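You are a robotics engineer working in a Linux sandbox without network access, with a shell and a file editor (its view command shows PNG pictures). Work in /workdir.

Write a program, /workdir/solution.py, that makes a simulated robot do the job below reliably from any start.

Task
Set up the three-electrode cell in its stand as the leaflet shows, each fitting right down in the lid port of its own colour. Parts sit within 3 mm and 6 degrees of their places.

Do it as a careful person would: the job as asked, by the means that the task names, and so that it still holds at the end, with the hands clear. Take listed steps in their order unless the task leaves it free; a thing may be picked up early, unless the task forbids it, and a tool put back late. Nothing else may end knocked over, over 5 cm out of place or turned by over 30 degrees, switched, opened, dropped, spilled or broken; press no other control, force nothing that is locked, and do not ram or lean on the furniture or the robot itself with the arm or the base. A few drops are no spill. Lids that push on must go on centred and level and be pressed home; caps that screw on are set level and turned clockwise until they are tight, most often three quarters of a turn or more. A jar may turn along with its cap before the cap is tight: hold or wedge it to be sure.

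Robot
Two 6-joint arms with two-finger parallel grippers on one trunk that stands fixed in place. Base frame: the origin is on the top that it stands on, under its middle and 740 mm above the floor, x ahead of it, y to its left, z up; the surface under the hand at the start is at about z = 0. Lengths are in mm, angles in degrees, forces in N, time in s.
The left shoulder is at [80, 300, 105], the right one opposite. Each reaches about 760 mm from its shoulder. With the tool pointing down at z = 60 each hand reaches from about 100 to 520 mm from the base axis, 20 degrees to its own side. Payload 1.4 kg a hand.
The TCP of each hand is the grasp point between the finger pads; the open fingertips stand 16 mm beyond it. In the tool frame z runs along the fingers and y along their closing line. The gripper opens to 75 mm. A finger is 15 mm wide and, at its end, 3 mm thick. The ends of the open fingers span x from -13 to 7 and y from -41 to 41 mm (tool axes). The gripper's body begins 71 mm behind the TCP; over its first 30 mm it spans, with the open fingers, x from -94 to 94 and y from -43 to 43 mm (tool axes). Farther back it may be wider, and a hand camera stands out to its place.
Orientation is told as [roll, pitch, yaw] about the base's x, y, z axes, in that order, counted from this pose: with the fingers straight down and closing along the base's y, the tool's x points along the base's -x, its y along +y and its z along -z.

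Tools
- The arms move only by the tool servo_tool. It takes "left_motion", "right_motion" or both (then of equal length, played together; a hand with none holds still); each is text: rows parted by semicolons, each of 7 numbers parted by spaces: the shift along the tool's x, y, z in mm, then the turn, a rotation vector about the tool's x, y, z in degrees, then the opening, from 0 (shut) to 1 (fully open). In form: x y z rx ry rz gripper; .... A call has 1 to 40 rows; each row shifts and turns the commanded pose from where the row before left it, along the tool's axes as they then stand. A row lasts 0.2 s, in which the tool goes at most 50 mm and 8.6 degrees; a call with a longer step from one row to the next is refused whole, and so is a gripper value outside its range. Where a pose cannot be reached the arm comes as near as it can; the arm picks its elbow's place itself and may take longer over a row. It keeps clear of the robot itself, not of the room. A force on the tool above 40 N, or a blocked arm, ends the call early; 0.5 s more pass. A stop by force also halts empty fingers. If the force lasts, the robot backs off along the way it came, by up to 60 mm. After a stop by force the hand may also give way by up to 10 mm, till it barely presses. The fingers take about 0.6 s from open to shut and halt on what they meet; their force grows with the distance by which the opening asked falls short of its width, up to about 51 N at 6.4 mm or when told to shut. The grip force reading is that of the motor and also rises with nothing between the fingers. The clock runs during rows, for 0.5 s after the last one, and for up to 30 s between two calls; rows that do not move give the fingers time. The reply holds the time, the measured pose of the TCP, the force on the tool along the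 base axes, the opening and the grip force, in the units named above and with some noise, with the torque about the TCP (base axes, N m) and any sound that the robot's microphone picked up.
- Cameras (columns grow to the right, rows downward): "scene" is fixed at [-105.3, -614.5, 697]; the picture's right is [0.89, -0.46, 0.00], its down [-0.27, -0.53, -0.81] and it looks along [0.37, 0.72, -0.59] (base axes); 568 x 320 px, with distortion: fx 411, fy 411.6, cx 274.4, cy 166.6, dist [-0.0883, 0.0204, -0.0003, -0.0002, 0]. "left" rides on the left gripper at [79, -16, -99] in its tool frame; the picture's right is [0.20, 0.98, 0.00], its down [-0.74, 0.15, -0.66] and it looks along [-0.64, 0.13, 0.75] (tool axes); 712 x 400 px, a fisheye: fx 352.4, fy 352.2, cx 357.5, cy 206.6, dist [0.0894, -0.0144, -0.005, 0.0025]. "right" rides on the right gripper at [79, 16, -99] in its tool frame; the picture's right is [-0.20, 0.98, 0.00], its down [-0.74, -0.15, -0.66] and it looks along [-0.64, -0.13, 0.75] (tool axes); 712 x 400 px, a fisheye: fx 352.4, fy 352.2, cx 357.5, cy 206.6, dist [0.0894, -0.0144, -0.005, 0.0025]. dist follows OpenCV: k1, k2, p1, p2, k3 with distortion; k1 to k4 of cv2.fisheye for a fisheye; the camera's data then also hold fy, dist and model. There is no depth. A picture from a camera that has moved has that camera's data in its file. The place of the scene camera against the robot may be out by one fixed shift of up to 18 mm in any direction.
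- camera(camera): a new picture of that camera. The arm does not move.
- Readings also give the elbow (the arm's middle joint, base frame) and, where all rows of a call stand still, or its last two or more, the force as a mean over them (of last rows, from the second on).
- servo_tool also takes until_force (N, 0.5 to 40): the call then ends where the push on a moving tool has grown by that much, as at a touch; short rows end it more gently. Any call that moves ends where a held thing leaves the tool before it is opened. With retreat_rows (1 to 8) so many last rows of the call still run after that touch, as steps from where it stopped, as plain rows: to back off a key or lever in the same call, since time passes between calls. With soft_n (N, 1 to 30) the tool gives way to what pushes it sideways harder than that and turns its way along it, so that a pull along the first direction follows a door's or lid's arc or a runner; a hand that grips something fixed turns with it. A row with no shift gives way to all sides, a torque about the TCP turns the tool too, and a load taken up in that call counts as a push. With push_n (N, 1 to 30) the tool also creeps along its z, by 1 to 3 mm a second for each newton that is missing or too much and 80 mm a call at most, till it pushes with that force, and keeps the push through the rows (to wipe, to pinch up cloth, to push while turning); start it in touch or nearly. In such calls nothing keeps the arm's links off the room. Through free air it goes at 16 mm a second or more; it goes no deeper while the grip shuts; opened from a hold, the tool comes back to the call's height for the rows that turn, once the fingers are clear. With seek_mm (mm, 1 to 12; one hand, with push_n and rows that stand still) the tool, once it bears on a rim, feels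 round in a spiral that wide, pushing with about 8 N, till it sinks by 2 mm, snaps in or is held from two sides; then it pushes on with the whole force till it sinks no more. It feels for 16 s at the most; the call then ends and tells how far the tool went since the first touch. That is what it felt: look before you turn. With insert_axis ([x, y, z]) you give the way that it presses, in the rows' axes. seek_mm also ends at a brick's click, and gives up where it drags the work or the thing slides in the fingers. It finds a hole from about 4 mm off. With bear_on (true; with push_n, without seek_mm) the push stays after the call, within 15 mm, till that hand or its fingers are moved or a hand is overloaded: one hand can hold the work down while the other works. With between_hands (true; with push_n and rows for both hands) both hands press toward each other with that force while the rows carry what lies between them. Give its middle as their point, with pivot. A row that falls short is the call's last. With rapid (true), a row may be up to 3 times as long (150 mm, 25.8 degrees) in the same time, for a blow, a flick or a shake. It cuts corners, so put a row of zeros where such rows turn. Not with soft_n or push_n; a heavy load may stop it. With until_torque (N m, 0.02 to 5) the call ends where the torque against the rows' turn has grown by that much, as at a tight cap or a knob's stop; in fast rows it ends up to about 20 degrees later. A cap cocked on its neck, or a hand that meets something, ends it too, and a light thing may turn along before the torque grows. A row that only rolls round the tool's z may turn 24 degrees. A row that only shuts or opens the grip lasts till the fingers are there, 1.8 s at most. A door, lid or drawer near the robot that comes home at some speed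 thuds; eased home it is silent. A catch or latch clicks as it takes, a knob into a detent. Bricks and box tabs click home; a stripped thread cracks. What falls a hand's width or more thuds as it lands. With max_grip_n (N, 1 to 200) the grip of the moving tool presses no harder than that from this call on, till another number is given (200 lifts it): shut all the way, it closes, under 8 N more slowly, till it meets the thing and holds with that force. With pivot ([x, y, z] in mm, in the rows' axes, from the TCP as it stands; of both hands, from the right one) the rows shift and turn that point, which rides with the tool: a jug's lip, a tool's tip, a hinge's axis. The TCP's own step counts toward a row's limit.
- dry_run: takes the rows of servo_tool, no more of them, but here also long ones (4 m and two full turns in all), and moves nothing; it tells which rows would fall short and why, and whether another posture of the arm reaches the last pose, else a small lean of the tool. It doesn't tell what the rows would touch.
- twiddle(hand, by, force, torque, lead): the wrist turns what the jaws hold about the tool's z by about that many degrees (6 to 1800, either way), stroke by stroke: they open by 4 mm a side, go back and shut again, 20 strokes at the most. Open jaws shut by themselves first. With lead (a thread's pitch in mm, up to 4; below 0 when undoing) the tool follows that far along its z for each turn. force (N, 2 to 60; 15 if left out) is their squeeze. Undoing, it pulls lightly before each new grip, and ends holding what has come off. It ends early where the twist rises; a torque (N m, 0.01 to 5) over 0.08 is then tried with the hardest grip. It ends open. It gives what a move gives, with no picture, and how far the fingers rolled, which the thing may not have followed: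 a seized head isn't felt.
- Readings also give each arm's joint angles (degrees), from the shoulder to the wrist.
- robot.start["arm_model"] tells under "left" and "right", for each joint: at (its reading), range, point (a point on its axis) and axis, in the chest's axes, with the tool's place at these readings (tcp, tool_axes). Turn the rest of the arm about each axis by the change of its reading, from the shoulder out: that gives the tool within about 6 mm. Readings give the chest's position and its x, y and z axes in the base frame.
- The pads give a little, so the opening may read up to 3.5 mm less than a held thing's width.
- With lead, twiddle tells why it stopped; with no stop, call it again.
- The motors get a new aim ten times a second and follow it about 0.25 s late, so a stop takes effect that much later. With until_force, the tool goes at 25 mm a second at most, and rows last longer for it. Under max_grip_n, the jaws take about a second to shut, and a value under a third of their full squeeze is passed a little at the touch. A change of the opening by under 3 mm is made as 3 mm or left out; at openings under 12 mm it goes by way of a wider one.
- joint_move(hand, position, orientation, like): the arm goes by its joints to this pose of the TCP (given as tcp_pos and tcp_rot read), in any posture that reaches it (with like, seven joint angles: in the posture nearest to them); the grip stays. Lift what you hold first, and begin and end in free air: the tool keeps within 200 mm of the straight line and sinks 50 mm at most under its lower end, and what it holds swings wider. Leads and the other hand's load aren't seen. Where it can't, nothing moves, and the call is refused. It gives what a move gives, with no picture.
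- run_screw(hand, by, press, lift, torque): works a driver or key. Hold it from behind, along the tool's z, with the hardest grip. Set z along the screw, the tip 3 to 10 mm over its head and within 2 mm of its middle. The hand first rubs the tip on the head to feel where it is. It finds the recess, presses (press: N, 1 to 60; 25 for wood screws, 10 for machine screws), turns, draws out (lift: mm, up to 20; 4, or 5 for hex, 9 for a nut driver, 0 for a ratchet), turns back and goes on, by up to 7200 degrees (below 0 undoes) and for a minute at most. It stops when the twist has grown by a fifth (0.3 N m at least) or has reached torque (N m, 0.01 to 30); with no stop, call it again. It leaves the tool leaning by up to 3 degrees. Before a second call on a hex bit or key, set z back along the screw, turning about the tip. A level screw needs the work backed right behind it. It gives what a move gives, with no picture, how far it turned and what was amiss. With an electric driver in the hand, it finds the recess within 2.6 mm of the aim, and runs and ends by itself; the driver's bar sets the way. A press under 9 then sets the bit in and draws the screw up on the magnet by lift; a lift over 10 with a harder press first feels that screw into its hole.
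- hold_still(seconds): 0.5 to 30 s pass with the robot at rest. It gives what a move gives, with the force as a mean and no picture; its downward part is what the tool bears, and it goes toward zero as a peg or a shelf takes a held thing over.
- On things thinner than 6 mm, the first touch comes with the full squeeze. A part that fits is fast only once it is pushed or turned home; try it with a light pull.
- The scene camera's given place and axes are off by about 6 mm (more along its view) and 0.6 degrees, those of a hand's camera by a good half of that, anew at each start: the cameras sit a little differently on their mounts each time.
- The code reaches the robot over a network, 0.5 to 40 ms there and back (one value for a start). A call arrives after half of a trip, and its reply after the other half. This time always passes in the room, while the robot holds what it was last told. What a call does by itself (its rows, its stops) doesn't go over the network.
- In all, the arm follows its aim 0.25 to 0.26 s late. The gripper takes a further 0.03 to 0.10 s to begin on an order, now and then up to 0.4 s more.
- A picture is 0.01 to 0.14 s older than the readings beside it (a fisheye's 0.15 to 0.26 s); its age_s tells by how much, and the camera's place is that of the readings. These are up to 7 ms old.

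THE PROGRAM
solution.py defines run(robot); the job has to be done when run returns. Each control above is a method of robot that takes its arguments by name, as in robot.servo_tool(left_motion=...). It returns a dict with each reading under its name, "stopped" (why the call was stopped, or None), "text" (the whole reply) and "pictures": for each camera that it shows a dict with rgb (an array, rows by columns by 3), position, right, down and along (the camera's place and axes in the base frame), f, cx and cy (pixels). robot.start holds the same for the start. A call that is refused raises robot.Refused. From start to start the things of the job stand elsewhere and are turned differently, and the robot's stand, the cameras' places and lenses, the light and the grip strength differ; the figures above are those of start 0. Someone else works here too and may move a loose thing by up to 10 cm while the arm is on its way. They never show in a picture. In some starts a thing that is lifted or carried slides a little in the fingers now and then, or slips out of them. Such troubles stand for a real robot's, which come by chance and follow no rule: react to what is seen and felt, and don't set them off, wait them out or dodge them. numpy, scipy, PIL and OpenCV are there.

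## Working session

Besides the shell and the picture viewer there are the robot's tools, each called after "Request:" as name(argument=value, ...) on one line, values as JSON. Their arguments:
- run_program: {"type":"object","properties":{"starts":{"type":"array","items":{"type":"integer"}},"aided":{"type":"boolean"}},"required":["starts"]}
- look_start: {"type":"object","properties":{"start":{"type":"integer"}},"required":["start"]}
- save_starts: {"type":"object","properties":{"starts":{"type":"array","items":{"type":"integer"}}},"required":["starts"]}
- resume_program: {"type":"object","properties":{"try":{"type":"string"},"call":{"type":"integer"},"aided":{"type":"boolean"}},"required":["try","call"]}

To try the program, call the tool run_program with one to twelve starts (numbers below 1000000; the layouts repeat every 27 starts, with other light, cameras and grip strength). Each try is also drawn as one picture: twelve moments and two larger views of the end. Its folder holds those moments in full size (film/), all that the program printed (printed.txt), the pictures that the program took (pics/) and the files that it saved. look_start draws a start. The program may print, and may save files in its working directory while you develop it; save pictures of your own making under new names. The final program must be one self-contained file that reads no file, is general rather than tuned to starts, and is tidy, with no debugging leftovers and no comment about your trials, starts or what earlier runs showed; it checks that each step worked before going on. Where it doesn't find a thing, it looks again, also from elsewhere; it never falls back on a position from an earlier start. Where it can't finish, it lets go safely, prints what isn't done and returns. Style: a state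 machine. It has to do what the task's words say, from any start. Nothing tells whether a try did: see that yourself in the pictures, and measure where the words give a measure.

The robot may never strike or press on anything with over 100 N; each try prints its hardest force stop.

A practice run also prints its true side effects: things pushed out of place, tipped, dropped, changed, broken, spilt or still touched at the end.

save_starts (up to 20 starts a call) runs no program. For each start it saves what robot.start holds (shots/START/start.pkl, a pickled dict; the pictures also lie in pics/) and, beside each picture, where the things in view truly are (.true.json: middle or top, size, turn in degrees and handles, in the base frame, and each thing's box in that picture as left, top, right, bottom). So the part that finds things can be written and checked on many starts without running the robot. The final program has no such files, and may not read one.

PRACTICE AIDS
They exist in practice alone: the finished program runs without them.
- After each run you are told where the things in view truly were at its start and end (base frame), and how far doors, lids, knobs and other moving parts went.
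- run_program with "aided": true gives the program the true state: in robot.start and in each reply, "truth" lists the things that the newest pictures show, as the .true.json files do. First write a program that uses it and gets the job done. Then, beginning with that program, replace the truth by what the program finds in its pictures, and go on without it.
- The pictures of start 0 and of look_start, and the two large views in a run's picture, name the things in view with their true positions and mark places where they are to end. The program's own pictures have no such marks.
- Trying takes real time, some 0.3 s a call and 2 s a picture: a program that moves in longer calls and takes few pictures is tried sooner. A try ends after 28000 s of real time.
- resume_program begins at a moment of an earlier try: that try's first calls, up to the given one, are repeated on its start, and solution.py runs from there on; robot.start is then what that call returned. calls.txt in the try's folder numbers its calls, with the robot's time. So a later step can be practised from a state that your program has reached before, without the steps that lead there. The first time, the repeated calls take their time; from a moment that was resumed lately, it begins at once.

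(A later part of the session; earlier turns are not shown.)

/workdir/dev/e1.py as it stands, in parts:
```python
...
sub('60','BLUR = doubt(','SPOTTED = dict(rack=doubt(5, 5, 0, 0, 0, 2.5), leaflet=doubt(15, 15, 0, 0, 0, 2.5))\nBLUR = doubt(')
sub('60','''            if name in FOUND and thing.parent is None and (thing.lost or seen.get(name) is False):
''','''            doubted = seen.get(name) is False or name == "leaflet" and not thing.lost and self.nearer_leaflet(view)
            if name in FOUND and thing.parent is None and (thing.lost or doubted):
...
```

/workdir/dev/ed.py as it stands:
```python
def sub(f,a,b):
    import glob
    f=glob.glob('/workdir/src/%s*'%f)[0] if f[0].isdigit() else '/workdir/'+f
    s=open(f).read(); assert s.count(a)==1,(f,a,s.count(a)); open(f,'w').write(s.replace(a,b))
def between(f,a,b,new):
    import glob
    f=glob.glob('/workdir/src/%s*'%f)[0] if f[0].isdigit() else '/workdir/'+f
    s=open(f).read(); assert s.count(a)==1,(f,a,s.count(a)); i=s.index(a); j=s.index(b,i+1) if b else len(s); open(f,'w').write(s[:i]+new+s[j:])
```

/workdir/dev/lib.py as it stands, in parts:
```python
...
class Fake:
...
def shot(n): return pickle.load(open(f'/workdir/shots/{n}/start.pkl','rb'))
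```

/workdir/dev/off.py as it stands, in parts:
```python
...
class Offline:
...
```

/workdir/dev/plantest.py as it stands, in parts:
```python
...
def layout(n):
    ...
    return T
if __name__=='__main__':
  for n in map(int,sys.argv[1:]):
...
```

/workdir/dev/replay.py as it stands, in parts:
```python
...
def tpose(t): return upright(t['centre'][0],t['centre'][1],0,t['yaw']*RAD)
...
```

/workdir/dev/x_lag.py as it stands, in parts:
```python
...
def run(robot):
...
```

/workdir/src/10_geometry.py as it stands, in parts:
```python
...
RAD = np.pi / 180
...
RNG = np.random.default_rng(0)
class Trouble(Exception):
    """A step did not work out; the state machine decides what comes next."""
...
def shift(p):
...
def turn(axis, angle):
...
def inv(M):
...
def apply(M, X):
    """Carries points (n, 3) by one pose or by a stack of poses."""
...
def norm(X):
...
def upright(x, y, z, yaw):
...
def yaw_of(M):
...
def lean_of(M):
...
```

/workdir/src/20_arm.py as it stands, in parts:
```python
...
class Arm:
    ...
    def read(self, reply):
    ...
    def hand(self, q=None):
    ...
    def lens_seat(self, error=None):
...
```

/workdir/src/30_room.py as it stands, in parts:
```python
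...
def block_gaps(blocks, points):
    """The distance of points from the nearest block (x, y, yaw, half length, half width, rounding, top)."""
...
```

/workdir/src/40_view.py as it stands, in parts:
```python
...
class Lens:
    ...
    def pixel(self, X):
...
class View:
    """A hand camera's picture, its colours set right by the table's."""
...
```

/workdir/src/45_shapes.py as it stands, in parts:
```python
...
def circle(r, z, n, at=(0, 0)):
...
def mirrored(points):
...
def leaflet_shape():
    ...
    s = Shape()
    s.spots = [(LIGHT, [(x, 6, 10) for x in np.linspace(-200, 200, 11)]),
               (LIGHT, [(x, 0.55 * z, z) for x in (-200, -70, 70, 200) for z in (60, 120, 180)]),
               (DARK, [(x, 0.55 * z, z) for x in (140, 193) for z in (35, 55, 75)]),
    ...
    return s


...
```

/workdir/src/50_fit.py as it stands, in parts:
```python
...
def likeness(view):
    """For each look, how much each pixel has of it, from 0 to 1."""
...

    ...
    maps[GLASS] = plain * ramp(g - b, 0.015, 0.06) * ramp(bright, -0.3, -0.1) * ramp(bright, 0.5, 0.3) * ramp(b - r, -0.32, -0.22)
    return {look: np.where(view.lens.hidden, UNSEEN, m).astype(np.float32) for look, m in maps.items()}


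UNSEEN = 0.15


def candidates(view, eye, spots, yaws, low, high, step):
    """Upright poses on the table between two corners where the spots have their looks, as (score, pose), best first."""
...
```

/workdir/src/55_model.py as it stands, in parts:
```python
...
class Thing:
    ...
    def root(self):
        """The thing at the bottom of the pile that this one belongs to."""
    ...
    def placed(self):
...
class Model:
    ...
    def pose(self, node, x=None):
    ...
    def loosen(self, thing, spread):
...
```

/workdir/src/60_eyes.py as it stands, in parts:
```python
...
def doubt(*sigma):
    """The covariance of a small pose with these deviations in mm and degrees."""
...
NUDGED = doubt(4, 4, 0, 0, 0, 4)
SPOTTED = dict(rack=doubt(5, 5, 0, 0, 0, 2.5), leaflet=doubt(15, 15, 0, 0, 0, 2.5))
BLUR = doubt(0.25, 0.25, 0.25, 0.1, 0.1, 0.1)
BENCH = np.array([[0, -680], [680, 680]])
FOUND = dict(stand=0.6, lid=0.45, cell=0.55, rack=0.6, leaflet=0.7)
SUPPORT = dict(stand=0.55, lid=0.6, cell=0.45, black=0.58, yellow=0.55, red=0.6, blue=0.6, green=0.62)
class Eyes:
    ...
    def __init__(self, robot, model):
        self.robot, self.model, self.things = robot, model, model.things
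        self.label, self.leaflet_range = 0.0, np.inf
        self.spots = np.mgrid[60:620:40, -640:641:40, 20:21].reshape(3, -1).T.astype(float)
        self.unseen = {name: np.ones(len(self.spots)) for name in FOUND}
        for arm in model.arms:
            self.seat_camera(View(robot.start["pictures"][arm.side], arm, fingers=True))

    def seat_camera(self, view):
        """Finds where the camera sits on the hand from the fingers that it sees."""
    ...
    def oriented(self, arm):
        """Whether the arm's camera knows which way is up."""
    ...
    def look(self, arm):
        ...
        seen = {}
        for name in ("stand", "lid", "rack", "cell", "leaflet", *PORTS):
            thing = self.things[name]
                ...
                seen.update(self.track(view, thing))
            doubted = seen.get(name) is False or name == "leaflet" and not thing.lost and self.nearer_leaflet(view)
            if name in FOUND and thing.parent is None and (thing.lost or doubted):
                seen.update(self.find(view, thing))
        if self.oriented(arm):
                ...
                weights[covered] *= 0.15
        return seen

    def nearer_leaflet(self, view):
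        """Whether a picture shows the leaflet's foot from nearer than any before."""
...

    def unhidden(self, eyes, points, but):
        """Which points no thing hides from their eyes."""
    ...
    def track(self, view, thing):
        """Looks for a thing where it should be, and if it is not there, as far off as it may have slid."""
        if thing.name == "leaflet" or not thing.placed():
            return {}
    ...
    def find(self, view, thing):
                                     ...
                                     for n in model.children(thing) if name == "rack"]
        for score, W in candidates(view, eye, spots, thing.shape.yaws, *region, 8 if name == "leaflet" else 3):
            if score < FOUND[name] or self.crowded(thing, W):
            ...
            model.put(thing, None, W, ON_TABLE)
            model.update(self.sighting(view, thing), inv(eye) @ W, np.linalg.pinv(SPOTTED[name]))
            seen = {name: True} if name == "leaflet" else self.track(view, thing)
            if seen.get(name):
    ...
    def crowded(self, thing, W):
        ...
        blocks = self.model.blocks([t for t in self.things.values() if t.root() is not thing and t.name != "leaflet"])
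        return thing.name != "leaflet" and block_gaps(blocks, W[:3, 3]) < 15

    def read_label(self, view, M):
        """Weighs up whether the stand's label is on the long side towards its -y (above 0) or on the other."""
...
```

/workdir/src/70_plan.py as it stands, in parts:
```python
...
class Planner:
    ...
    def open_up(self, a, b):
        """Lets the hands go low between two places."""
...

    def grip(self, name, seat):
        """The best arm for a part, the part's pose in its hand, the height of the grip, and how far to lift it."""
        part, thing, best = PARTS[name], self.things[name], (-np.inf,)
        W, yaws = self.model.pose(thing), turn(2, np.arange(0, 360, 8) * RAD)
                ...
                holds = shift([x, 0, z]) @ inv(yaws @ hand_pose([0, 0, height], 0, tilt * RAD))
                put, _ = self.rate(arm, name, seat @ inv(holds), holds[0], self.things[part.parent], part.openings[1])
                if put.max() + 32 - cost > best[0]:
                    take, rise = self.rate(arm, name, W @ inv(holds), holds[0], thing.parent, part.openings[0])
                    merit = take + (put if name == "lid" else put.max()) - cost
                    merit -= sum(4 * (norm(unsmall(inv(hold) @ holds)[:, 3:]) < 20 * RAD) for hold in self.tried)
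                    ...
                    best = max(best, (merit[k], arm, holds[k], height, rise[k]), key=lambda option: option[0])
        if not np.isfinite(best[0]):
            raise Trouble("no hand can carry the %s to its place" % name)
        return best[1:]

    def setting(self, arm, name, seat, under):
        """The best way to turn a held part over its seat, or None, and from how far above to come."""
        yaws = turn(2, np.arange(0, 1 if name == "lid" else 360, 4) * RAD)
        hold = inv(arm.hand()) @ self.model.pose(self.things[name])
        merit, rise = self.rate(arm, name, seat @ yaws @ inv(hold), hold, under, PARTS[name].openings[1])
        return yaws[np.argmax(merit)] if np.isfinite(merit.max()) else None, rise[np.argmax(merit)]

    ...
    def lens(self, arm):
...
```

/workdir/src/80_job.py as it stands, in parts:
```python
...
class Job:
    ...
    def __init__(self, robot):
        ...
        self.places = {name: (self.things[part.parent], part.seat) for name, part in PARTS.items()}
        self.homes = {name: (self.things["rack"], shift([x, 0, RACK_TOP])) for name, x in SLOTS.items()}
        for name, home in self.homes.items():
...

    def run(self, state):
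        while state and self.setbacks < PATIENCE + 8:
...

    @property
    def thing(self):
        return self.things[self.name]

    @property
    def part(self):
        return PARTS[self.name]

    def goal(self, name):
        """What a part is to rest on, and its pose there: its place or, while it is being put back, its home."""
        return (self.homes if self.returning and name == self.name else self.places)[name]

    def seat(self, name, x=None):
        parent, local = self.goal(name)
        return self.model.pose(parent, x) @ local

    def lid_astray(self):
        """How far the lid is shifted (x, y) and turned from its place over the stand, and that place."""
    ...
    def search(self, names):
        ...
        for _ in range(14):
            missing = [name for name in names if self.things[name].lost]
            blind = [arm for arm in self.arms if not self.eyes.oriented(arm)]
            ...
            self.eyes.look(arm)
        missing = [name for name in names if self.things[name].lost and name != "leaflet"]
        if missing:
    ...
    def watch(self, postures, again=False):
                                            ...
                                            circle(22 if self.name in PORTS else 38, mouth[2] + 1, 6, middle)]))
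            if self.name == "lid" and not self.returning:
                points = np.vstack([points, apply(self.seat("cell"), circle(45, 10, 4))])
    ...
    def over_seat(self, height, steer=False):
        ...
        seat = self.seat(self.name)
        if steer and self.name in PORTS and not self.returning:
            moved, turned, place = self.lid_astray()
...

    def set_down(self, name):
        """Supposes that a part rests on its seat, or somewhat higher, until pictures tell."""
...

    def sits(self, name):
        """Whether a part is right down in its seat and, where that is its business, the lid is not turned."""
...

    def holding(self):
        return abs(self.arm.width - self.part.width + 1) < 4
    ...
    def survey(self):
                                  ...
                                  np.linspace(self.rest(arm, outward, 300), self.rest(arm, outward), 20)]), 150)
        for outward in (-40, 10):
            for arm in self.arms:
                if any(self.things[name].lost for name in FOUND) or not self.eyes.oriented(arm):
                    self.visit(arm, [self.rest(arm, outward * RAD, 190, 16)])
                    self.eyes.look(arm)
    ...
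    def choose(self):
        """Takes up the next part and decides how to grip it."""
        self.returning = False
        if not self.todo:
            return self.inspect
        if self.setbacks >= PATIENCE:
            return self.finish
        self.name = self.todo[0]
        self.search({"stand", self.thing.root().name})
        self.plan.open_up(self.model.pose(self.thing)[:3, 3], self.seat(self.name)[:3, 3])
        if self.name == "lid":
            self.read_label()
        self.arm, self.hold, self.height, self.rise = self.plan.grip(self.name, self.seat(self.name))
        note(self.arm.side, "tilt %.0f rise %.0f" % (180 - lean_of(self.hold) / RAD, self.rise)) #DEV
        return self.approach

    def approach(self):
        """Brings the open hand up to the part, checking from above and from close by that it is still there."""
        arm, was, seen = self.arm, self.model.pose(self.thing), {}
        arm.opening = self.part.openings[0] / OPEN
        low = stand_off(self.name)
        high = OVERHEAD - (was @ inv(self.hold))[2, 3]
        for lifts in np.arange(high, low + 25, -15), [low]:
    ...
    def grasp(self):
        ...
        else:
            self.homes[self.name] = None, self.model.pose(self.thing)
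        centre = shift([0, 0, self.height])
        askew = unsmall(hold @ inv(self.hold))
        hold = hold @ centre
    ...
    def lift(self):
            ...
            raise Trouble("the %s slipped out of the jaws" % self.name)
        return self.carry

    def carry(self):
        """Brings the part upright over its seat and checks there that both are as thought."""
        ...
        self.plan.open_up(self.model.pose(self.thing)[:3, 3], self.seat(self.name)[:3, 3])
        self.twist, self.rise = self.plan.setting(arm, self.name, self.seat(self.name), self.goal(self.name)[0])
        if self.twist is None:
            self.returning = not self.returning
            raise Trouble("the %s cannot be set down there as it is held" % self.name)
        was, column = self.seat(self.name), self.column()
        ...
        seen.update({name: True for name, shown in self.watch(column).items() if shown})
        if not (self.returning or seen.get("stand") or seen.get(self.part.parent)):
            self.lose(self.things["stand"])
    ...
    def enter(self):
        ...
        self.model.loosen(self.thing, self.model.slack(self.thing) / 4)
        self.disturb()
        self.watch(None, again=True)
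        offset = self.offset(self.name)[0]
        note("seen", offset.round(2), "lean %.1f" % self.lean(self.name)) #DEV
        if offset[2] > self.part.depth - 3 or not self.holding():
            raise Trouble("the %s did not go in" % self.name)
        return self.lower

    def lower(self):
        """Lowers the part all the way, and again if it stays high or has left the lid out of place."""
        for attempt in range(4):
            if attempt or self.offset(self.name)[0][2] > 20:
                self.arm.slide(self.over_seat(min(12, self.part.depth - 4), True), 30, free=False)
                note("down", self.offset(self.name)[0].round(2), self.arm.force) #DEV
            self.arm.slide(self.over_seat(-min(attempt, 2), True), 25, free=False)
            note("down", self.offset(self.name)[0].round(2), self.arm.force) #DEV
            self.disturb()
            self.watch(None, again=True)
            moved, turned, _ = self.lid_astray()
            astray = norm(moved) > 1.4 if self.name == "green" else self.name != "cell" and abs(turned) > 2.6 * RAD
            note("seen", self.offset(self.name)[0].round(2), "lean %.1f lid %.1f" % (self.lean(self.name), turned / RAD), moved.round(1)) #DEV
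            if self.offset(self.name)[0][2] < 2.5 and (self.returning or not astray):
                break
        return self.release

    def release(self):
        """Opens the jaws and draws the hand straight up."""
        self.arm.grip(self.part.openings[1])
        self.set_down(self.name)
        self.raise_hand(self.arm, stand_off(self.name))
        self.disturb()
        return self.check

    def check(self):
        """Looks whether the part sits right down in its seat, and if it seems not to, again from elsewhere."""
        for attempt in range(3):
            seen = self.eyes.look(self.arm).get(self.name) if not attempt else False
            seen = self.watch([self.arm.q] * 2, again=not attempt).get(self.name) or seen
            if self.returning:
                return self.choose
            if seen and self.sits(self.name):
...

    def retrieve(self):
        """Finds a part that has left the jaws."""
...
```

View /tmp/m.png

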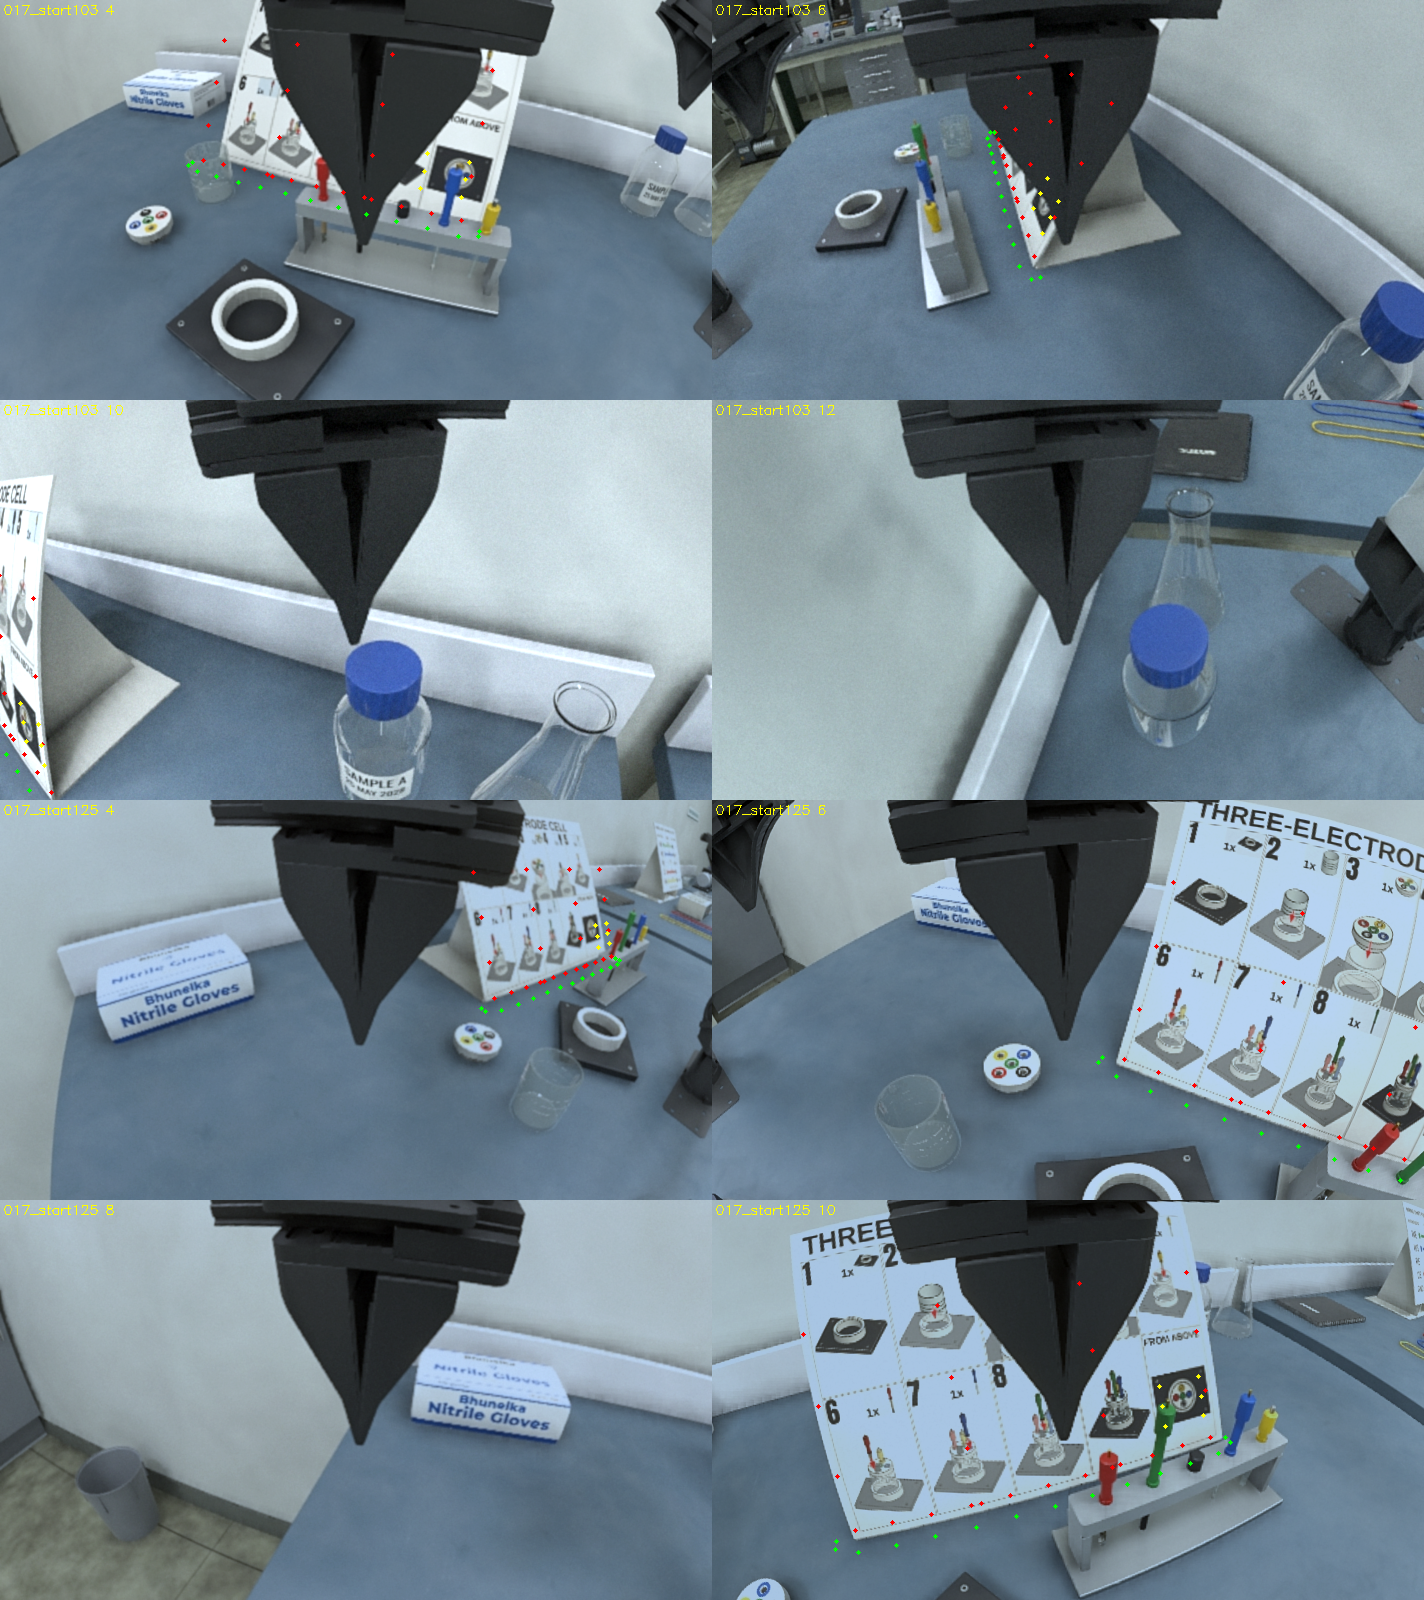

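```bash
cd /workdir/dev && python3 - <<'E'
from ed import *
between('50','def candidates(',None,'''def candidates(views, spots, yaws, low, high, step, unseen=0.15):
    """Upright poses on the table between two corners where the spots have their looks, as (score, pose), best first.
    The views are given as (view, camera pose, hidden pixels); a spot that none of them shows counts as unseen."""
    rim = int(max(norm(np.array(points)[:, :2]).max() for _, points in spots) / step) + 2
    size = ((np.array(high) - low) / step).astype(int) + 1
    grid = low + step * np.mgrid[-rim:size[0] + rim, -rim:size[1] + rim].transpose(1, 2, 0)
    planes = {}
    for look, z in {(look, p[2]) for look, points in spots for p in points}:
        total, weights = 1e-3 * unseen, 1e-3
        for view, eye, hidden in views:
            view.maps = view.maps or likeness(view)
            X = apply(inv(eye), np.dstack([grid, np.full(grid.shape[:2], z)]))
            uv = view.lens.pixel(X).astype(np.float32)
            weight = cv2.remap(np.float32(~hidden), uv, None, cv2.INTER_NEAREST) * np.float32(400 / norm(X)) ** 2
            total, weights = total + weight * cv2.remap(view.maps[look], uv, None, cv2.INTER_LINEAR), weights + weight
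        planes[look, z] = total / weights
    best, best_yaw = np.zeros(size, np.float32), np.zeros(size)
    for yaw in yaws:
        score = 1
        for look, points in spots:
            cells = np.rint(apply(turn(2, yaw * RAD), points)[:, :2] / step).astype(int) + rim
            hits = sum(planes[look, p[2]][i:i + size[0], j:j + size[1]] for p, (i, j) in zip(points, cells))
            score = score * (hits / len(points) + 0.03)
        best_yaw[score > best] = yaw * RAD
        best = np.maximum(best, score)
    peaks = np.argwhere((best == cv2.dilate(best, np.ones((11, 11)))) & (best > 0.25 ** len(spots)))
    peaks = sorted(map(tuple, peaks), key=lambda k: -best[k])[:5]
    return [(best[k] ** (1 / len(spots)), upright(*(low + step * np.array(k)), 0, best_yaw[k])) for k in peaks]
''')
sub('50','''    return {look: np.where(view.lens.hidden, UNSEEN, m).astype(np.float32) for look, m in maps.items()}


UNSEEN = 0.15
''','''    return maps
''')
sub('45','''    s.spots = [(LIGHT, [(x, 6, 10) for x in np.linspace(-200, 200, 11)]),
               (LIGHT, [(x, 0.55 * z, z) for x in (-200, -70, 70, 200) for z in (60, 120, 180)]),''','''    s.spots = [(LIGHT, [(x, 6, 10) for x in np.linspace(-160, 160, 9)]),
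               (LIGHT, [(x, 0.55 * z, z) for x in (-200, -70, 70, 200) for z in (10, 60, 120, 180)]),''')
sub('60','''SPOTTED = dict(rack=doubt(5, 5, 0, 0, 0, 2.5), leaflet=doubt(15, 15, 0, 0, 0, 2.5))''','''SPOTTED = doubt(5, 5, 0, 0, 0, 2.5)''')
sub('60','''FOUND = dict(stand=0.6, lid=0.45, cell=0.55, rack=0.6, leaflet=0.7)''','''FOUND = dict(stand=0.6, lid=0.45, cell=0.55, rack=0.6)''')
sub('60','''        self.label, self.leaflet_range = 0.0, np.inf
''','''        self.label, self.leaflet_score, self.album = 0.0, 0.0, []
''')
sub('60','''            self.seat_camera(View(robot.start["pictures"][arm.side], arm, fingers=True))
''','''            self.seat_camera(View(robot.start["pictures"][arm.side], arm, fingers=True))
            self.album.append((View(robot.start["pictures"][arm.side], arm), arm.q))
''')
sub('60','''("stand", "lid", "rack", "cell", "leaflet", *PORTS):''','''("stand", "lid", "rack", "cell", *PORTS):''')
sub('60','''            doubted = seen.get(name) is False or name == "leaflet" and not thing.lost and self.nearer_leaflet(view)
            if name in FOUND and thing.parent is None and (thing.lost or doubted):
''','''            if name in FOUND and thing.parent is None and (thing.lost or seen.get(name) is False):
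''')
between('60','''        return seen

    def nearer_leaflet''','    def unhidden','''        if len(self.album) < 10:
            self.album.append((view, arm.q))
            self.find_leaflet()
        return seen

    def find_leaflet(self):
        """Places the leaflet by all the early pictures together, for each one shows only a part of it."""
        leaflet, views = self.things["leaflet"], []
        blocks = self.model.blocks([thing for thing in self.things.values() if thing is not leaflet])
        for view, q in self.album:
            eye, hidden = view.arm.hand(q) @ view.arm.lens_seat(), np.uint8(view.lens.hidden)
            for x, y, yaw, a, b, r, top in blocks:
                X = apply(inv(eye) @ upright(x, y, 0, yaw), mirrored([(a + r, b + r, 0), (a + r, b + r, top)]))
                if X[:, 2].min() > 0:
                    cv2.fillConvexPoly(hidden, cv2.convexHull(np.int32(view.lens.pixel(X))), 1)
            views += [(view, eye, hidden > 0)] * self.oriented(view.arm)
        for score, W in candidates(views, leaflet.shape.spots, leaflet.shape.yaws, (250, -680), (580, 680), 8, 0.5)[:1] if views else []:
            self.leaflet_score = score
            if score > 0.7:
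                self.model.put(leaflet, None, W, NUDGED)

''')
sub('60','''        if thing.name == "leaflet" or not thing.placed():''','''        if not thing.placed():''')
sub('60','''candidates(view, eye, spots, thing.shape.yaws, *region, 8 if name == "leaflet" else 3):''','''candidates([(view, eye, view.lens.hidden)], spots, thing.shape.yaws, *region, 3):''')
sub('60','''np.linalg.pinv(SPOTTED[name]))
            seen = {name: True} if name == "leaflet" else self.track(view, thing)''','''np.linalg.pinv(SPOTTED))
            seen = self.track(view, thing)''')
sub('60','''        return thing.name != "leaflet" and block_gaps''','''        return block_gaps''')
sub('80','''        for outward in (-40, 10):
            for arm in self.arms:
                if any(self.things[name].lost for name in FOUND) or not self.eyes.oriented(arm):
''','''        for outward in (-40, 10, -15, -65):
            for arm in self.arms:
                missing = any(self.things[name].lost for name in FOUND) or not self.eyes.oriented(arm)
                if self.eyes.leaflet_score < 0.82 or missing and outward in (-40, 10):
''')
sub('80','''if self.things[name].lost and name != "leaflet"]''','''if self.things[name].lost]''')
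E
cat lib.py; cat > t10.py <<'E'
# replay only the pictures of a run through a fresh Eyes until the first grasp; report leaflet
from off import *
import sys,re
from plantest import layout
def go(run):
    r=Offline(run,0); j=Job(r); a={x.side:x for x in j.arms}; out=[]
    notes=open('/workdir/runs/%s/notes.txt'%run).read(); end=int(re.search(r'(\d+) -- lift',notes).group(1))
    n=int(run.split('start')[1])%27
    T=layout(n)['leaflet'] if n!=4 else dict(centre=[605,-127],yaw=-95); TT=tpose(T)@shift([0,-96,0]); t0=time.time()
    for k,(n,kw,rep) in enumerate(r.log[:end]):
        if n=='camera' and len(j.eyes.album)<10:
            r.k=k; seen=j.eyes.look(a[kw['camera']]); t=j.things['leaflet']; s='%.2f'%j.eyes.leaflet_score
            if t.local is not None: d=inv(TT)@j.model.pose(t); s+=' (%.0f %.0f %.0f)'%(d[0,3],d[1,3],yaw_of(d)/RAD)
            out.append(s)
        else:
            for x in j.arms: x.read(rep)
    print(run[4:],' | '.join(out),[n for n in FOUND if j.things[n].lost],'%.0fs'%(time.time()-t0))
for a in sys.argv[1:]:
    for f in sorted(glob.glob('/workdir/runs/%s*'%a)): go(os.path.basename(f))
E
(python3 t10.py 016 018 > /tmp/a.txt 2>&1 &  python3 t10.py 017 015 > /tmp/b.txt 2>&1; wait); cat /tmp/a.txt /tmp/b.txt
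```

```text
import sys,glob,pickle,json,os,time
sys.path.insert(0,'/workdir/dev')
for _f in sorted(glob.glob('/workdir/src/*.py')): exec(compile(open(_f).read(),_f,'exec'))
from mont import mont
np.set_printoptions(precision=2,suppress=True,linewidth=200)
class Fake:
    def __init__(s,start): s.start=start
def shot(n): return pickle.load(open(f'/workdir/shots/{n}/start.pkl','rb'))
Traceback (most recent call last):
  File "/workdir/dev/t10.py", line 19, in <module>
    for f in sorted(glob.glob('/workdir/runs/%s*'%a)): go(os.path.basename(f))
                                                       ~~^^^^^^^^^^^^^^^^^^^^^
  File "/workdir/dev/t10.py", line 12, in go
    r.k=k; seen=j.eyes.look(a[kw['camera']]); t=j.things['leaflet']; s='%.2f'%j.eyes.leaflet_score
                ~~~~~~~~~~~^^^^^^^^^^^^^^^^^
  File "/workdir/src/60_eyes.py", line 65, in look
    self.find_leaflet()
    ~~~~~~~~~~~~~~~~~^^
  File "/workdir/src/60_eyes.py", line 78, in find_leaflet
    views += [(view, eye, hidden > 0)] * self.oriented(view.arm)
             ~~~~~~~~~~~~~~~~~~~~~~~~~~^~~~~~~~~~~~~~~~~~~~~~~~~
TypeError: can't multiply sequence by non-int of type 'numpy.bool'
Traceback (most recent call last):
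  File "/workdir/dev/t10.py", line 19, in <module>
    for f in sorted(glob.glob('/workdir/runs/%s*'%a)): go(os.path.basename(f))
                                                       ~~^^^^^^^^^^^^^^^^^^^^^
  File "/workdir/dev/t10.py", line 12, in go
    r.k=k; seen=j.eyes.look(a[kw['camera']]); t=j.things['leaflet']; s='%.2f'%j.eyes.leaflet_score
                ~~~~~~~~~~~^^^^^^^^^^^^^^^^^
  File "/workdir/src/60_eyes.py", line 65, in look
    self.find_leaflet()
    ~~~~~~~~~~~~~~~~~^^
  File "/workdir/src/60_eyes.py", line 78, in find_leaflet
    views += [(view, eye, hidden > 0)] * self.oriented(view.arm)
             ~~~~~~~~~~~~~~~~~~~~~~~~~~^~~~~~~~~~~~~~~~~~~~~~~~~
TypeError: can't multiply sequence by non-int of type 'numpy.bool'
```

```bash
cd /workdir/dev && python3 - <<'E'
from ed import *
between('60','''        leaflet, views = self.things["leaflet"], []''','    def unhidden','''        leaflet, views = self.things["leaflet"], []
        blocks = self.model.blocks([thing for thing in self.things.values() if thing is not leaflet])
        for view, q in self.album:
            if self.oriented(view.arm):
                eye, hidden = view.arm.hand(q) @ view.arm.lens_seat(), np.uint8(view.lens.hidden)
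                for x, y, yaw, a, b, r, top in blocks:
                    X = apply(inv(eye) @ upright(x, y, 0, yaw), mirrored([(a + r, b + r, 0), (a + r, b + r, top)]))
                    if X[:, 2].min() > 0:
                        cv2.fillConvexPoly(hidden, cv2.convexHull(np.int32(view.lens.pixel(X))), 1)
                views.append((view, eye, hidden > 0))
        found = views and candidates(views, leaflet.shape.spots, leaflet.shape.yaws, (250, -680), (580, 680), 8, 0.5)
        if found and found[0][0] > 0.7:
            self.leaflet_score = found[0][0]
            self.model.put(leaflet, None, found[0][1], NUDGED)

''')
E
(python3 t10.py 016 018 > /tmp/a.txt 2>&1 &  python3 t10.py 017 015 > /tmp/b.txt 2>&1; wait); cat /tmp/a.txt /tmp/b.txt
```

```text
start16 0.87 (10 13 3) | 0.92 (-7 -3 3) | 0.98 (1 5 -0) | 0.96 (1 5 -0) | 0.98 (1 5 -0) | 0.98 (1 5 -0) [] 8s
start18 0.82 (-15 9 -2) | 0.92 (8 2 1) | 0.92 (8 2 1) | 0.95 (8 2 1) | 0.97 (8 2 1) | 0.96 (8 2 1) [] 8s
Traceback (most recent call last):
  File "/workdir/dev/t10.py", line 19, in <module>
    for f in sorted(glob.glob('/workdir/runs/%s*'%a)): go(os.path.basename(f))
                                                       ~~^^^^^^^^^^^^^^^^^^^^^
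  File "/workdir/dev/t10.py", line 16, in go
    for x in j.arms: x.read(rep)
                     ~~~~~~^^^^^
  File "/workdir/src/20_arm.py", line 58, in read
    self.tcp = shift(reply[self.side + "_tcp_pos"])
                     ~~~~~^^^^^^^^^^^^^^^^^^^^^^^^
KeyError: 'left_tcp_pos'
Traceback (most recent call last):
  File "/workdir/dev/t10.py", line 19, in <module>
    for f in sorted(glob.glob('/workdir/runs/%s*'%a)): go(os.path.basename(f))
                                                       ~~^^^^^^^^^^^^^^^^^^^^^
  File "/workdir/dev/t10.py", line 16, in go
    for x in j.arms: x.read(rep)
                     ~~~~~~^^^^^
  File "/workdir/src/20_arm.py", line 58, in read
    self.tcp = shift(reply[self.side + "_tcp_pos"])
                     ~~~~~^^^^^^^^^^^^^^^^^^^^^^^^
KeyError: 'left_tcp_pos'
```

```bash
cd /workdir/dev && sed -i 's/^        else:$/        elif n!="camera":/' t10.py && (python3 t10.py 016 018 > /tmp/a.txt 2>&1 &  python3 t10.py 017 015 > /tmp/b.txt 2>&1; wait); cat /tmp/a.txt /tmp/b.txt
```

```text
start16 0.87 (10 13 3) | 0.92 (-7 -3 3) | 0.98 (1 5 -0) | 0.96 (1 5 -0) | 0.98 (1 5 -0) | 0.98 (1 5 -0) [] 8s
start18 0.82 (-15 9 -2) | 0.92 (8 2 1) | 0.92 (8 2 1) | 0.95 (8 2 1) | 0.97 (8 2 1) | 0.96 (8 2 1) [] 9s
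start2 0.00 | 0.89 (30 -11 4) | 0.89 (30 -11 4) | 0.92 (-9 -16 4) | 0.99 (-3 1 1) | 1.00 (-3 1 1) | 0.94 (-3 1 1) | 0.99 (-3 1 1) [] 10s
start20 0.93 (0 5 -1) | 0.94 (-7 -4 2) | 0.96 (0 5 2) | 0.96 (-8 4 -1) | 0.96 (-8 4 -1) | 0.97 (-8 4 -1) | 0.94 (-8 4 -1) [] 7s
start1001 0.84 (-11 0 -2) | 0.89 (-3 1 1) | 0.97 (-3 1 1) | 0.98 (-3 1 1) | 0.98 (-3 1 1) [] 5s
start1006 0.81 (24 -47 -5) | 0.80 (12 -6 1) | 0.81 (12 -6 1) | 0.92 (-3 4 -2) | 0.92 (-3 4 -2) | 0.93 (-3 4 1) | 0.93 (-3 4 1) | 0.97 (-3 4 1) ['lid'] 11s
start1010 0.87 (33 -7 -3) | 0.94 (7 5 0) | 0.95 (7 5 0) | 0.93 (-10 11 0) | 0.94 (-9 3 0) | 0.94 (-1 4 3) [] 8s
start1012 0.85 (18 -10 -2) | 0.90 (-3 1 1) | 0.90 (-5 8 -2) | 0.91 (-3 1 1) | 0.92 (-3 1 1) [] 6s
start1019 0.91 (0 5 -1) | 0.91 (-8 4 2) | 0.96 (0 5 2) | 0.96 (-8 4 -1) | 0.96 (-8 4 -1) | 0.94 (-8 4 -1) | 0.95 (-8 4 -1) | 0.94 (0 5 2) [] 7s
start1023 0.88 (10 -5 2) | 0.95 (2 3 2) | 0.96 (2 3 2) | 0.98 (2 3 2) | 0.98 (2 3 2) | 0.98 (2 3 2) [] 9s
start103 0.72 (-89 21 -9) | 0.82 (25 2 0) | 0.83 (7 7 -3) | 0.82 (25 2 0) | 0.82 (25 2 0) | 0.85 (25 2 0) | 0.85 (25 2 0) | 0.86 (25 2 0) [] 8s
start105 0.88 (18 -5 2) | 0.95 (10 3 2) | 0.96 (10 3 2) | 0.97 (2 3 2) | 0.97 (2 3 2) | 0.98 (2 3 2) [] 9s
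start108 0.84 (16 -6 1) | 0.89 (8 2 1) | 0.94 (0 2 -2) | 0.96 (0 2 -2) | 0.96 (8 2 1) [] 7s
start112 0.83 (-16 11 0) | 0.86 (1 5 0) | 0.92 (1 5 0) | 0.96 (1 5 0) | 0.96 (1 5 0) | 0.97 (1 5 0) [] 10s
start117 0.00 | 0.83 (34 16 -0) | 0.90 (-4 2 3) | 0.96 (1 12 -0) | 0.94 (-4 2 -0) | 0.95 (-4 2 -0) [] 9s
start125 0.73 (-40 14 3) | 0.71 (32 0 3) | 0.71 (32 0 3) | 0.90 (8 7 -0) | 0.91 (8 -1 -0) | 0.92 (8 -1 -0) [] 11s
start0 0.00 | 0.00 | 0.00 | 0.00 | 0.00 | 0.00 | 0.00 | 0.00 ['stand', 'lid', 'cell', 'rack'] 6s
```

```bash
cd /workdir/dev && python3 - <<'E'
from ed import *
# planner
sub('70','''    def grip(self, name, seat):
        """The best arm for a part, the part's pose in its hand, the height of the grip, and how far to lift it."""
''','''    def grip(self, name, seat, under):
        """For taking a part to a seat: the best arm, the part's pose in its hand, the height of the grip, and how far
        to lift it; or None."""
''')
sub('70','''holds[0], self.things[part.parent], part.openings[1])''','''holds[0], under, part.openings[1])''')
sub('70','''(put if name == "lid" else put.max())''','''(put if name == "lid" and under else put.max())''')
sub('70','''        if not np.isfinite(best[0]):
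            raise Trouble("no hand can carry the %s to its place" % name)
        return best[1:]
''','''        return best[1:] or None

    def free_spot(self, name, seat):
        """A bare place on the table near a part's seat that is handy both for the seat's arm and for the part's."""
        thing = self.things[name]
        here = self.model.pose(thing)[:3, 3]
        spots = seat[:3, 3] * [1, 1, 0] + RNG.uniform([-260, -260, 0], [260, 260, 0], (300, 3))
        merit = np.minimum(block_gaps(self.model.blocks(set(self.things.values()) - {thing}), spots), 110)
        merit -= 0.1 * norm(spots - seat[:3, 3]) + np.maximum(190 - norm(spots), 0) + np.maximum(spots[:, 0] - 400, 0)
        for place in seat[:3, 3], here:
            arm = min(self.model.arms, key=lambda a: norm(a.base - place))
            merit -= np.maximum(np.abs(norm(spots - arm.base) - 300) - 80, 0)
        return upright(*spots[np.argmax(merit)], yaw_of(seat))
''')
sub('70','''        yaws = turn(2, np.arange(0, 1 if name == "lid" else 360, 4) * RAD)
''','''        angles = np.arange(-180, 180, 4) if name != "lid" or under is None else np.zeros(1)
        yaws = turn(2, angles * RAD)
''')
sub('70','''        return yaws[np.argmax(merit)] if''','''        merit -= 0.08 * np.abs(angles) * (name == "lid")
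        return yaws[np.argmax(merit)] if''')
# job
between('80','''        self.homes = {name''','''    def run(self, state)''','''        self.slots = {name: (self.things["rack"], shift([x, 0, RACK_TOP])) for name, x in SLOTS.items()}
        for name, slot in self.slots.items():
            self.model.put(self.things[name], *slot, IN_HOLE)
        self.todo, self.setbacks, self.inspections = list(PARTS), 0, 0
        self.name = self.goal = self.arm = self.hold = self.height = self.rise = self.twist = None

''')
between('80','''    def goal(self, name):''','''    def lid_astray''','''    @property
    def parking(self):
        """Whether the part is on its way to somewhere else than its place."""
        return self.goal is not self.places[self.name]

    def park(self):
        """Makes the part's goal its slot in the rack, or else a free spot on the table."""
        parent, local = self.places[self.name]
        self.goal = self.slots.get(self.name) or (None, self.plan.free_spot(self.name, self.model.pose(parent) @ local))

    def seat(self, name, x=None):
        parent, local = self.goal if name == self.name else self.places[name]
        return self.model.pose(parent, x) @ local

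''')
sub('80','''if self.name == "lid" and not self.returning:''','''if self.name == "lid" and not self.parking:''')
sub('80','''in PORTS and not self.returning:''','''in PORTS and not self.parking:''')
between('80','''    def set_down(self, name):''','''    def sits(''','''    def set_down(self):
        """Supposes that the part rests on its seat, or somewhat higher, until pictures tell."""
        parent, local = self.goal
        if parent is None:
            self.model.put(self.thing, None, local @ self.twist, NUDGED)
        else:
            self.model.put(self.thing, parent, local, doubt(0.5, 0.5, 3, 0.7, 0.7, 4 * (self.name == "lid")))

''')
between('80','''        self.returning = False
        if not self.todo:''','''        note(self.arm.side, "tilt''','''        if not self.todo:
            return self.inspect
        if self.setbacks >= PATIENCE:
            return self.finish
        self.name = self.todo[0]
        self.search({"stand", self.thing.root().name})
        if self.name == "lid":
            self.read_label()
        self.goal = self.places[self.name]
        grip = self.find_grip()
        if not grip and self.name not in PORTS:
            self.park()
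            self.setbacks += 1
            grip = self.find_grip()
        if not grip:
            self.setbacks += 3
            raise Trouble("no hand can carry the %s to its place" % self.name)
        self.arm, self.hold, self.height, self.rise = grip
''')
sub('80','''    def holding(self):''','''    def find_grip(self):
        self.plan.open_up(self.model.pose(self.thing)[:3, 3], self.seat(self.name)[:3, 3])
        return self.plan.grip(self.name, self.seat(self.name), self.goal[0])

    def holding(self):''')
sub('80','''        """Takes up the next part and decides how to grip it."""''','''        """Takes up the next part and decides how to grip it. If no grip gets it to its place, it is brought nearer first."""''')
sub('80','''        else:
            self.homes[self.name] = None, self.model.pose(self.thing)
''','')
sub('80','''self.goal(self.name)[0])
        if self.twist is None:
            self.returning = not self.returning
''','''self.goal[0])
        if self.twist is None:
            if self.parking and self.setbacks % 2:
                self.goal = self.places[self.name]
            else:
                self.park()
''')
sub('80','''        if not (self.returning or seen''','''        if not (self.parking or seen''')
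sub('80','''            return self.carry
        return self.align
''','''            return self.carry
        return self.align if self.goal[0] else self.lower
''')
sub('80','''(self.returning or not astray)''','''(self.parking or not astray)''')
sub('80','''        self.set_down(self.name)
        self.raise_hand''','''        self.set_down()
        self.raise_hand''')
between('80','''        self.disturb()
        return self.check''','''    def retrieve''','''        self.disturb()
        return self.choose if self.parking else self.check

    def check(self):
        """Looks whether the part sits right down in its seat, and if it seems not to, again from elsewhere."""
        seen = self.eyes.look(self.arm).get(self.name)
        for attempt in range(3):
            if attempt:
                self.set_down()
            seen = self.watch([self.arm.q] * 2, again=not attempt).get(self.name) or seen and not attempt
            if seen and self.sits(self.name):
                self.todo.remove(self.name)
                self.setbacks, self.plan.tried = 0, []
                return self.choose
        raise Trouble("the %s does not sit right" % self.name)

    def inspect(self):
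        """Looks over the finished cell, from several sides if need be. Fittings that are amiss are put in once more."""
        self.inspections += 1
        amiss = list(PARTS)[1:]
        for arm in self.arms * 2:
            if amiss:
                for name in amiss:
                    self.model.loosen(self.things[name], doubt(0, 0, 1.5, 0, 0, 0))
                points = apply(self.seat("lid"), circle(22, LID_TOP, 6))
                self.visit(arm, self.plan.closeups(arm, [arm.other.q] * 2, points, np.eye(3), None))
                seen = self.eyes.look(arm)
                amiss = [name for name in amiss if seen.get(name) is False or not self.sits(name)]
        note("amiss", amiss) #DEV
        self.todo = amiss
        return self.choose if amiss and "lid" not in amiss and self.inspections < 2 else self.finish

    def recover(self):
        """Gets the hand clear after a setback and goes back to the step that makes up for it."""
        if self.arm is None:
            return self.survey if self.setbacks < PATIENCE / 2 else self.finish
        if self.thing.parent is not self.arm:
            self.arm.grip(max(self.arm.width, self.part.openings[1]))
            self.raise_hand(self.arm, 25)
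            return self.choose
        if not self.holding():
            return self.retrieve
        if not self.parking and (self.setbacks % 5 == 0 or self.setbacks >= PATIENCE):
            self.park()
        self.raise_hand(self.arm, 15)
        return self.carry

''')
E
grep -n "returning\|homes\|goal(" ../src/*.py
cat > plantest2.py <<'E'
# random moves of a thing; can the plan still be made?
from plantest import *
def setup(n,T):
    j=Job(Fake(shot(n if n!=14 else 41))); m=j.model; j.eyes.label=1
    for k in ('stand','cell','lid','rack','leaflet'): m.put(j.things[k],None,tpose(T[k])@shift([0,-96*(k=='leaflet'),0]),IN_HOLE)
    return j
def step(j,name):
    m=j.model; th=j.things[name]; j.name=name; out=''
    for leg in range(3):
        j.goal=j.places[name]; g=j.find_grip()
        if not g and name not in PORTS: j.park(); g=j.find_grip(); out+='P(%d,%d)'%tuple(j.goal[1][:2,3])
        if not g: out+='FAIL'; continue
        arm,hold,height,rise=g; m.put(th,arm,hold,IN_HOLE); j.twist,r2=j.plan.setting(arm,name,j.seat(name),j.goal[0])
        if j.twist is None: out+='NOSET'; j.twist=np.eye(4)
        out+='%s%.0f'%(arm.side[0],180-lean_of(hold)/RAD); j.set_down()
        if not j.parking: return out
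    return out
if __name__=='__main__':
  rng=np.random.default_rng(int(sys.argv[1])); what=sys.argv[2]
  for n in map(int,sys.argv[3:]):
    line=''; t0=time.time()
    for rep in range(3):
        T=layout(n); j=setup(n,T); th=j.things[what]
        for _ in range(100):
            a=rng.uniform(0,7); W=shift([*(rng.uniform(70,100)*np.array([np.cos(a),np.sin(a)])),0])@th.local@turn(2,rng.uniform(-.5,.5))
            rad=dict(stand=90,rack=60).get(what,30)
            pts=apply(W,[(0,0,0)]+([(-90,0,0),(90,0,0)] if what=='rack' else []))
            if block_gaps(j.model.blocks([t for t in j.things.values() if t.root() is not th]),pts).min()>rad+20 and min(norm(pts-b).min() for b in (np.zeros(3),j.arms[0].base,j.arms[1].base))>70+rad: break
        j.model.put(th,None,W,IN_HOLE); line+=' | (%d,%d)'%tuple(W[:2,3])
        for name in PARTS:
            if name==what or what=='stand' or what=='rack' and name in PORTS: line+=' '+step(j,name)
            else: j.model.put(j.things[name],*j.places[name],IN_HOLE)
            if name==what: break
    print(n,what,line,'%.0fs'%(time.time()-t0),flush=True)
E
(python3 plantest2.py 1 lid $(seq 0 26) > /tmp/a.txt 2>&1 &  python3 plantest2.py 1 cell $(seq 0 26) > /tmp/b.txt 2>&1; wait); cat /tmp/a.txt /tmp/b.txt
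```

```text
0 lid  | (262,384) l20 | (289,496) l20 | (278,424) l20 2s
1 lid  | (522,463) l20 | (478,464) l20 | (593,425) l28 1s
2 lid  | (339,474) l20 | (300,371) l20 | (424,338) l4 2s
3 lid  | (538,463) l20 | (536,477) l28 | (504,521) l20 1s
4 lid  | (229,-87) r20 | (191,35) r20 | (151,31) r20 1s
5 lid  | (271,-138) r20 | (246,40) r20 | (307,-14) r20 1s
6 lid  | (415,-33) r20 | (421,-16) r20 | (417,-77) r20 1s
7 lid  | (476,34) P(220,-37)l20r20 | (523,16) P(191,-31)l28r20 | (567,-54) r44 3s
8 lid  | (235,-1) r20 | (256,-80) r20 | (106,-3) r4 2s
9 lid  | (254,582) l20 | (262,571) l20 | (207,460) l20 1s
10 lid  | (177,-9) r20 | (196,19) r20 | (320,25) r20 2s
11 lid  | (150,50) r20 | (277,32) r20 | (246,-86) r20 2s
12 lid  | (187,-143) r20 | (104,-79) r20 | (91,-95) r20 1s
13 lid  | (406,329) l20 | (426,434) l20 | (422,371) l20 1s
14 lid  | (172,48) r20 | (122,-116) r20 | (106,36) r4 2s
15 lid  | (289,512) l20 | (200,466) l20 | (197,452) l20 2s
16 lid  | (260,-47) r20 | (312,-100) r20 | (278,35) r20 2s
17 lid  | (361,-7) r20 | (272,17) r20 | (398,-17) r20 2s
18 lid  | (302,-90) r20 | (179,-164) r20 | (269,-32) r20 2s
19 lid  | (442,-77) r12 | (490,20) P(244,-25)l20r20 | (350,-51) r20 3s
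20 lid  | (287,426) l20 | (255,449) l20 | (162,322) P(324,354)FAILP(361,330)FAILP(328,344)FAIL 5s
21 lid  | (101,-35) r4 | (119,-188) r4 | (137,-18) r20 3s
22 lid  | (578,329) l36 | (582,378) l28 | (548,402) l20 3s
23 lid  | (371,-38) r20 | (376,-6) r20 | (348,34) r20 2s
24 lid  | (181,-122) r20 | (205,-128) r20 | (277,-26) r20 1s
25 lid  | (92,-176) r4 | (-24,-144) P(224,-94)r36r20 | (127,-77) r20 2s
26 lid  | (508,523) l20 | (404,419) l20 | (517,522) l20 1s
0 cell  | (280,295) l20 | (296,335) l20 | (304,304) l20 2s
1 cell  | (583,284) l28 | (581,298) l28 | (555,208) l20 2s
2 cell  | (250,399) l20 | (327,304) l20 | (210,395) l20 1s
3 cell  | (415,353) l20 | (476,298) l20 | (443,339) l20 1s
4 cell  | (368,-32) r20 | (356,24) r20 | (377,-54) r20 2s
5 cell  | (379,-206) r20 | (320,-69) r20 | (376,-218) r20 1s
6 cell  | (85,-132) r20 | (72,-148) r20 | (212,-179) r20 1s
7 cell  | (277,-63) r20 | (273,-126) r20 | (224,-21) r20 2s
8 cell  | (383,-355) r20 | (429,-171) r20 | (370,-353) r20 1s
9 cell  | (94,395) P(295,365)FAILP(281,375)FAILP(315,362)FAIL | (219,402) l20 | (260,319) l20 5s
10 cell  | (136,-68) r20 | (250,-135) r20 | (127,-209) l52 3s
11 cell  | (247,-288) r20 | (155,-262) l52 | (185,-281) r4 3s
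12 cell  | (248,-106) r20 | (190,-159) r20 | (216,-141) r20 2s
13 cell  | (265,314) l20 | (340,224) l20 | (324,197) l20 2s
14 cell  | (359,-22) r20 | (325,1) r20 | (357,-77) r20 2s
15 cell  | (335,248) l20 | (218,280) l20 | (331,244) l20 2s
16 cell  | (353,-102) r20 | (368,-98) r20 | (374,-102) r20 2s
17 cell  | (213,29) r20 | (129,-39) r20 | (217,32) r20 2s
18 cell  | (410,-212) r20 | (345,-86) r20 | (375,-255) r20 2s
19 cell  | (256,0) r20 | (312,-9) r20 | (184,-94) r20 2s
20 cell  | (407,424) l20 | (282,310) l20 | (371,287) l20 1s
21 cell  | (312,-159) r20 | (342,-4) r20 | (412,-188) r20 2s
22 cell  | (617,299) l36 | (486,203) l20 | (620,292) l36 2s
23 cell  | (268,-119) r20 | (268,-104) r20 | (386,-37) r20 2s
24 cell  | (280,-237) r20 | (325,-92) r20 | (365,-126) r20 2s
25 cell  | (219,-127) r20 | (244,-86) r20 | (237,-103) r20 2s
26 cell  | (552,331) l20 | (554,399) l20 | (577,347) l28 1s
```

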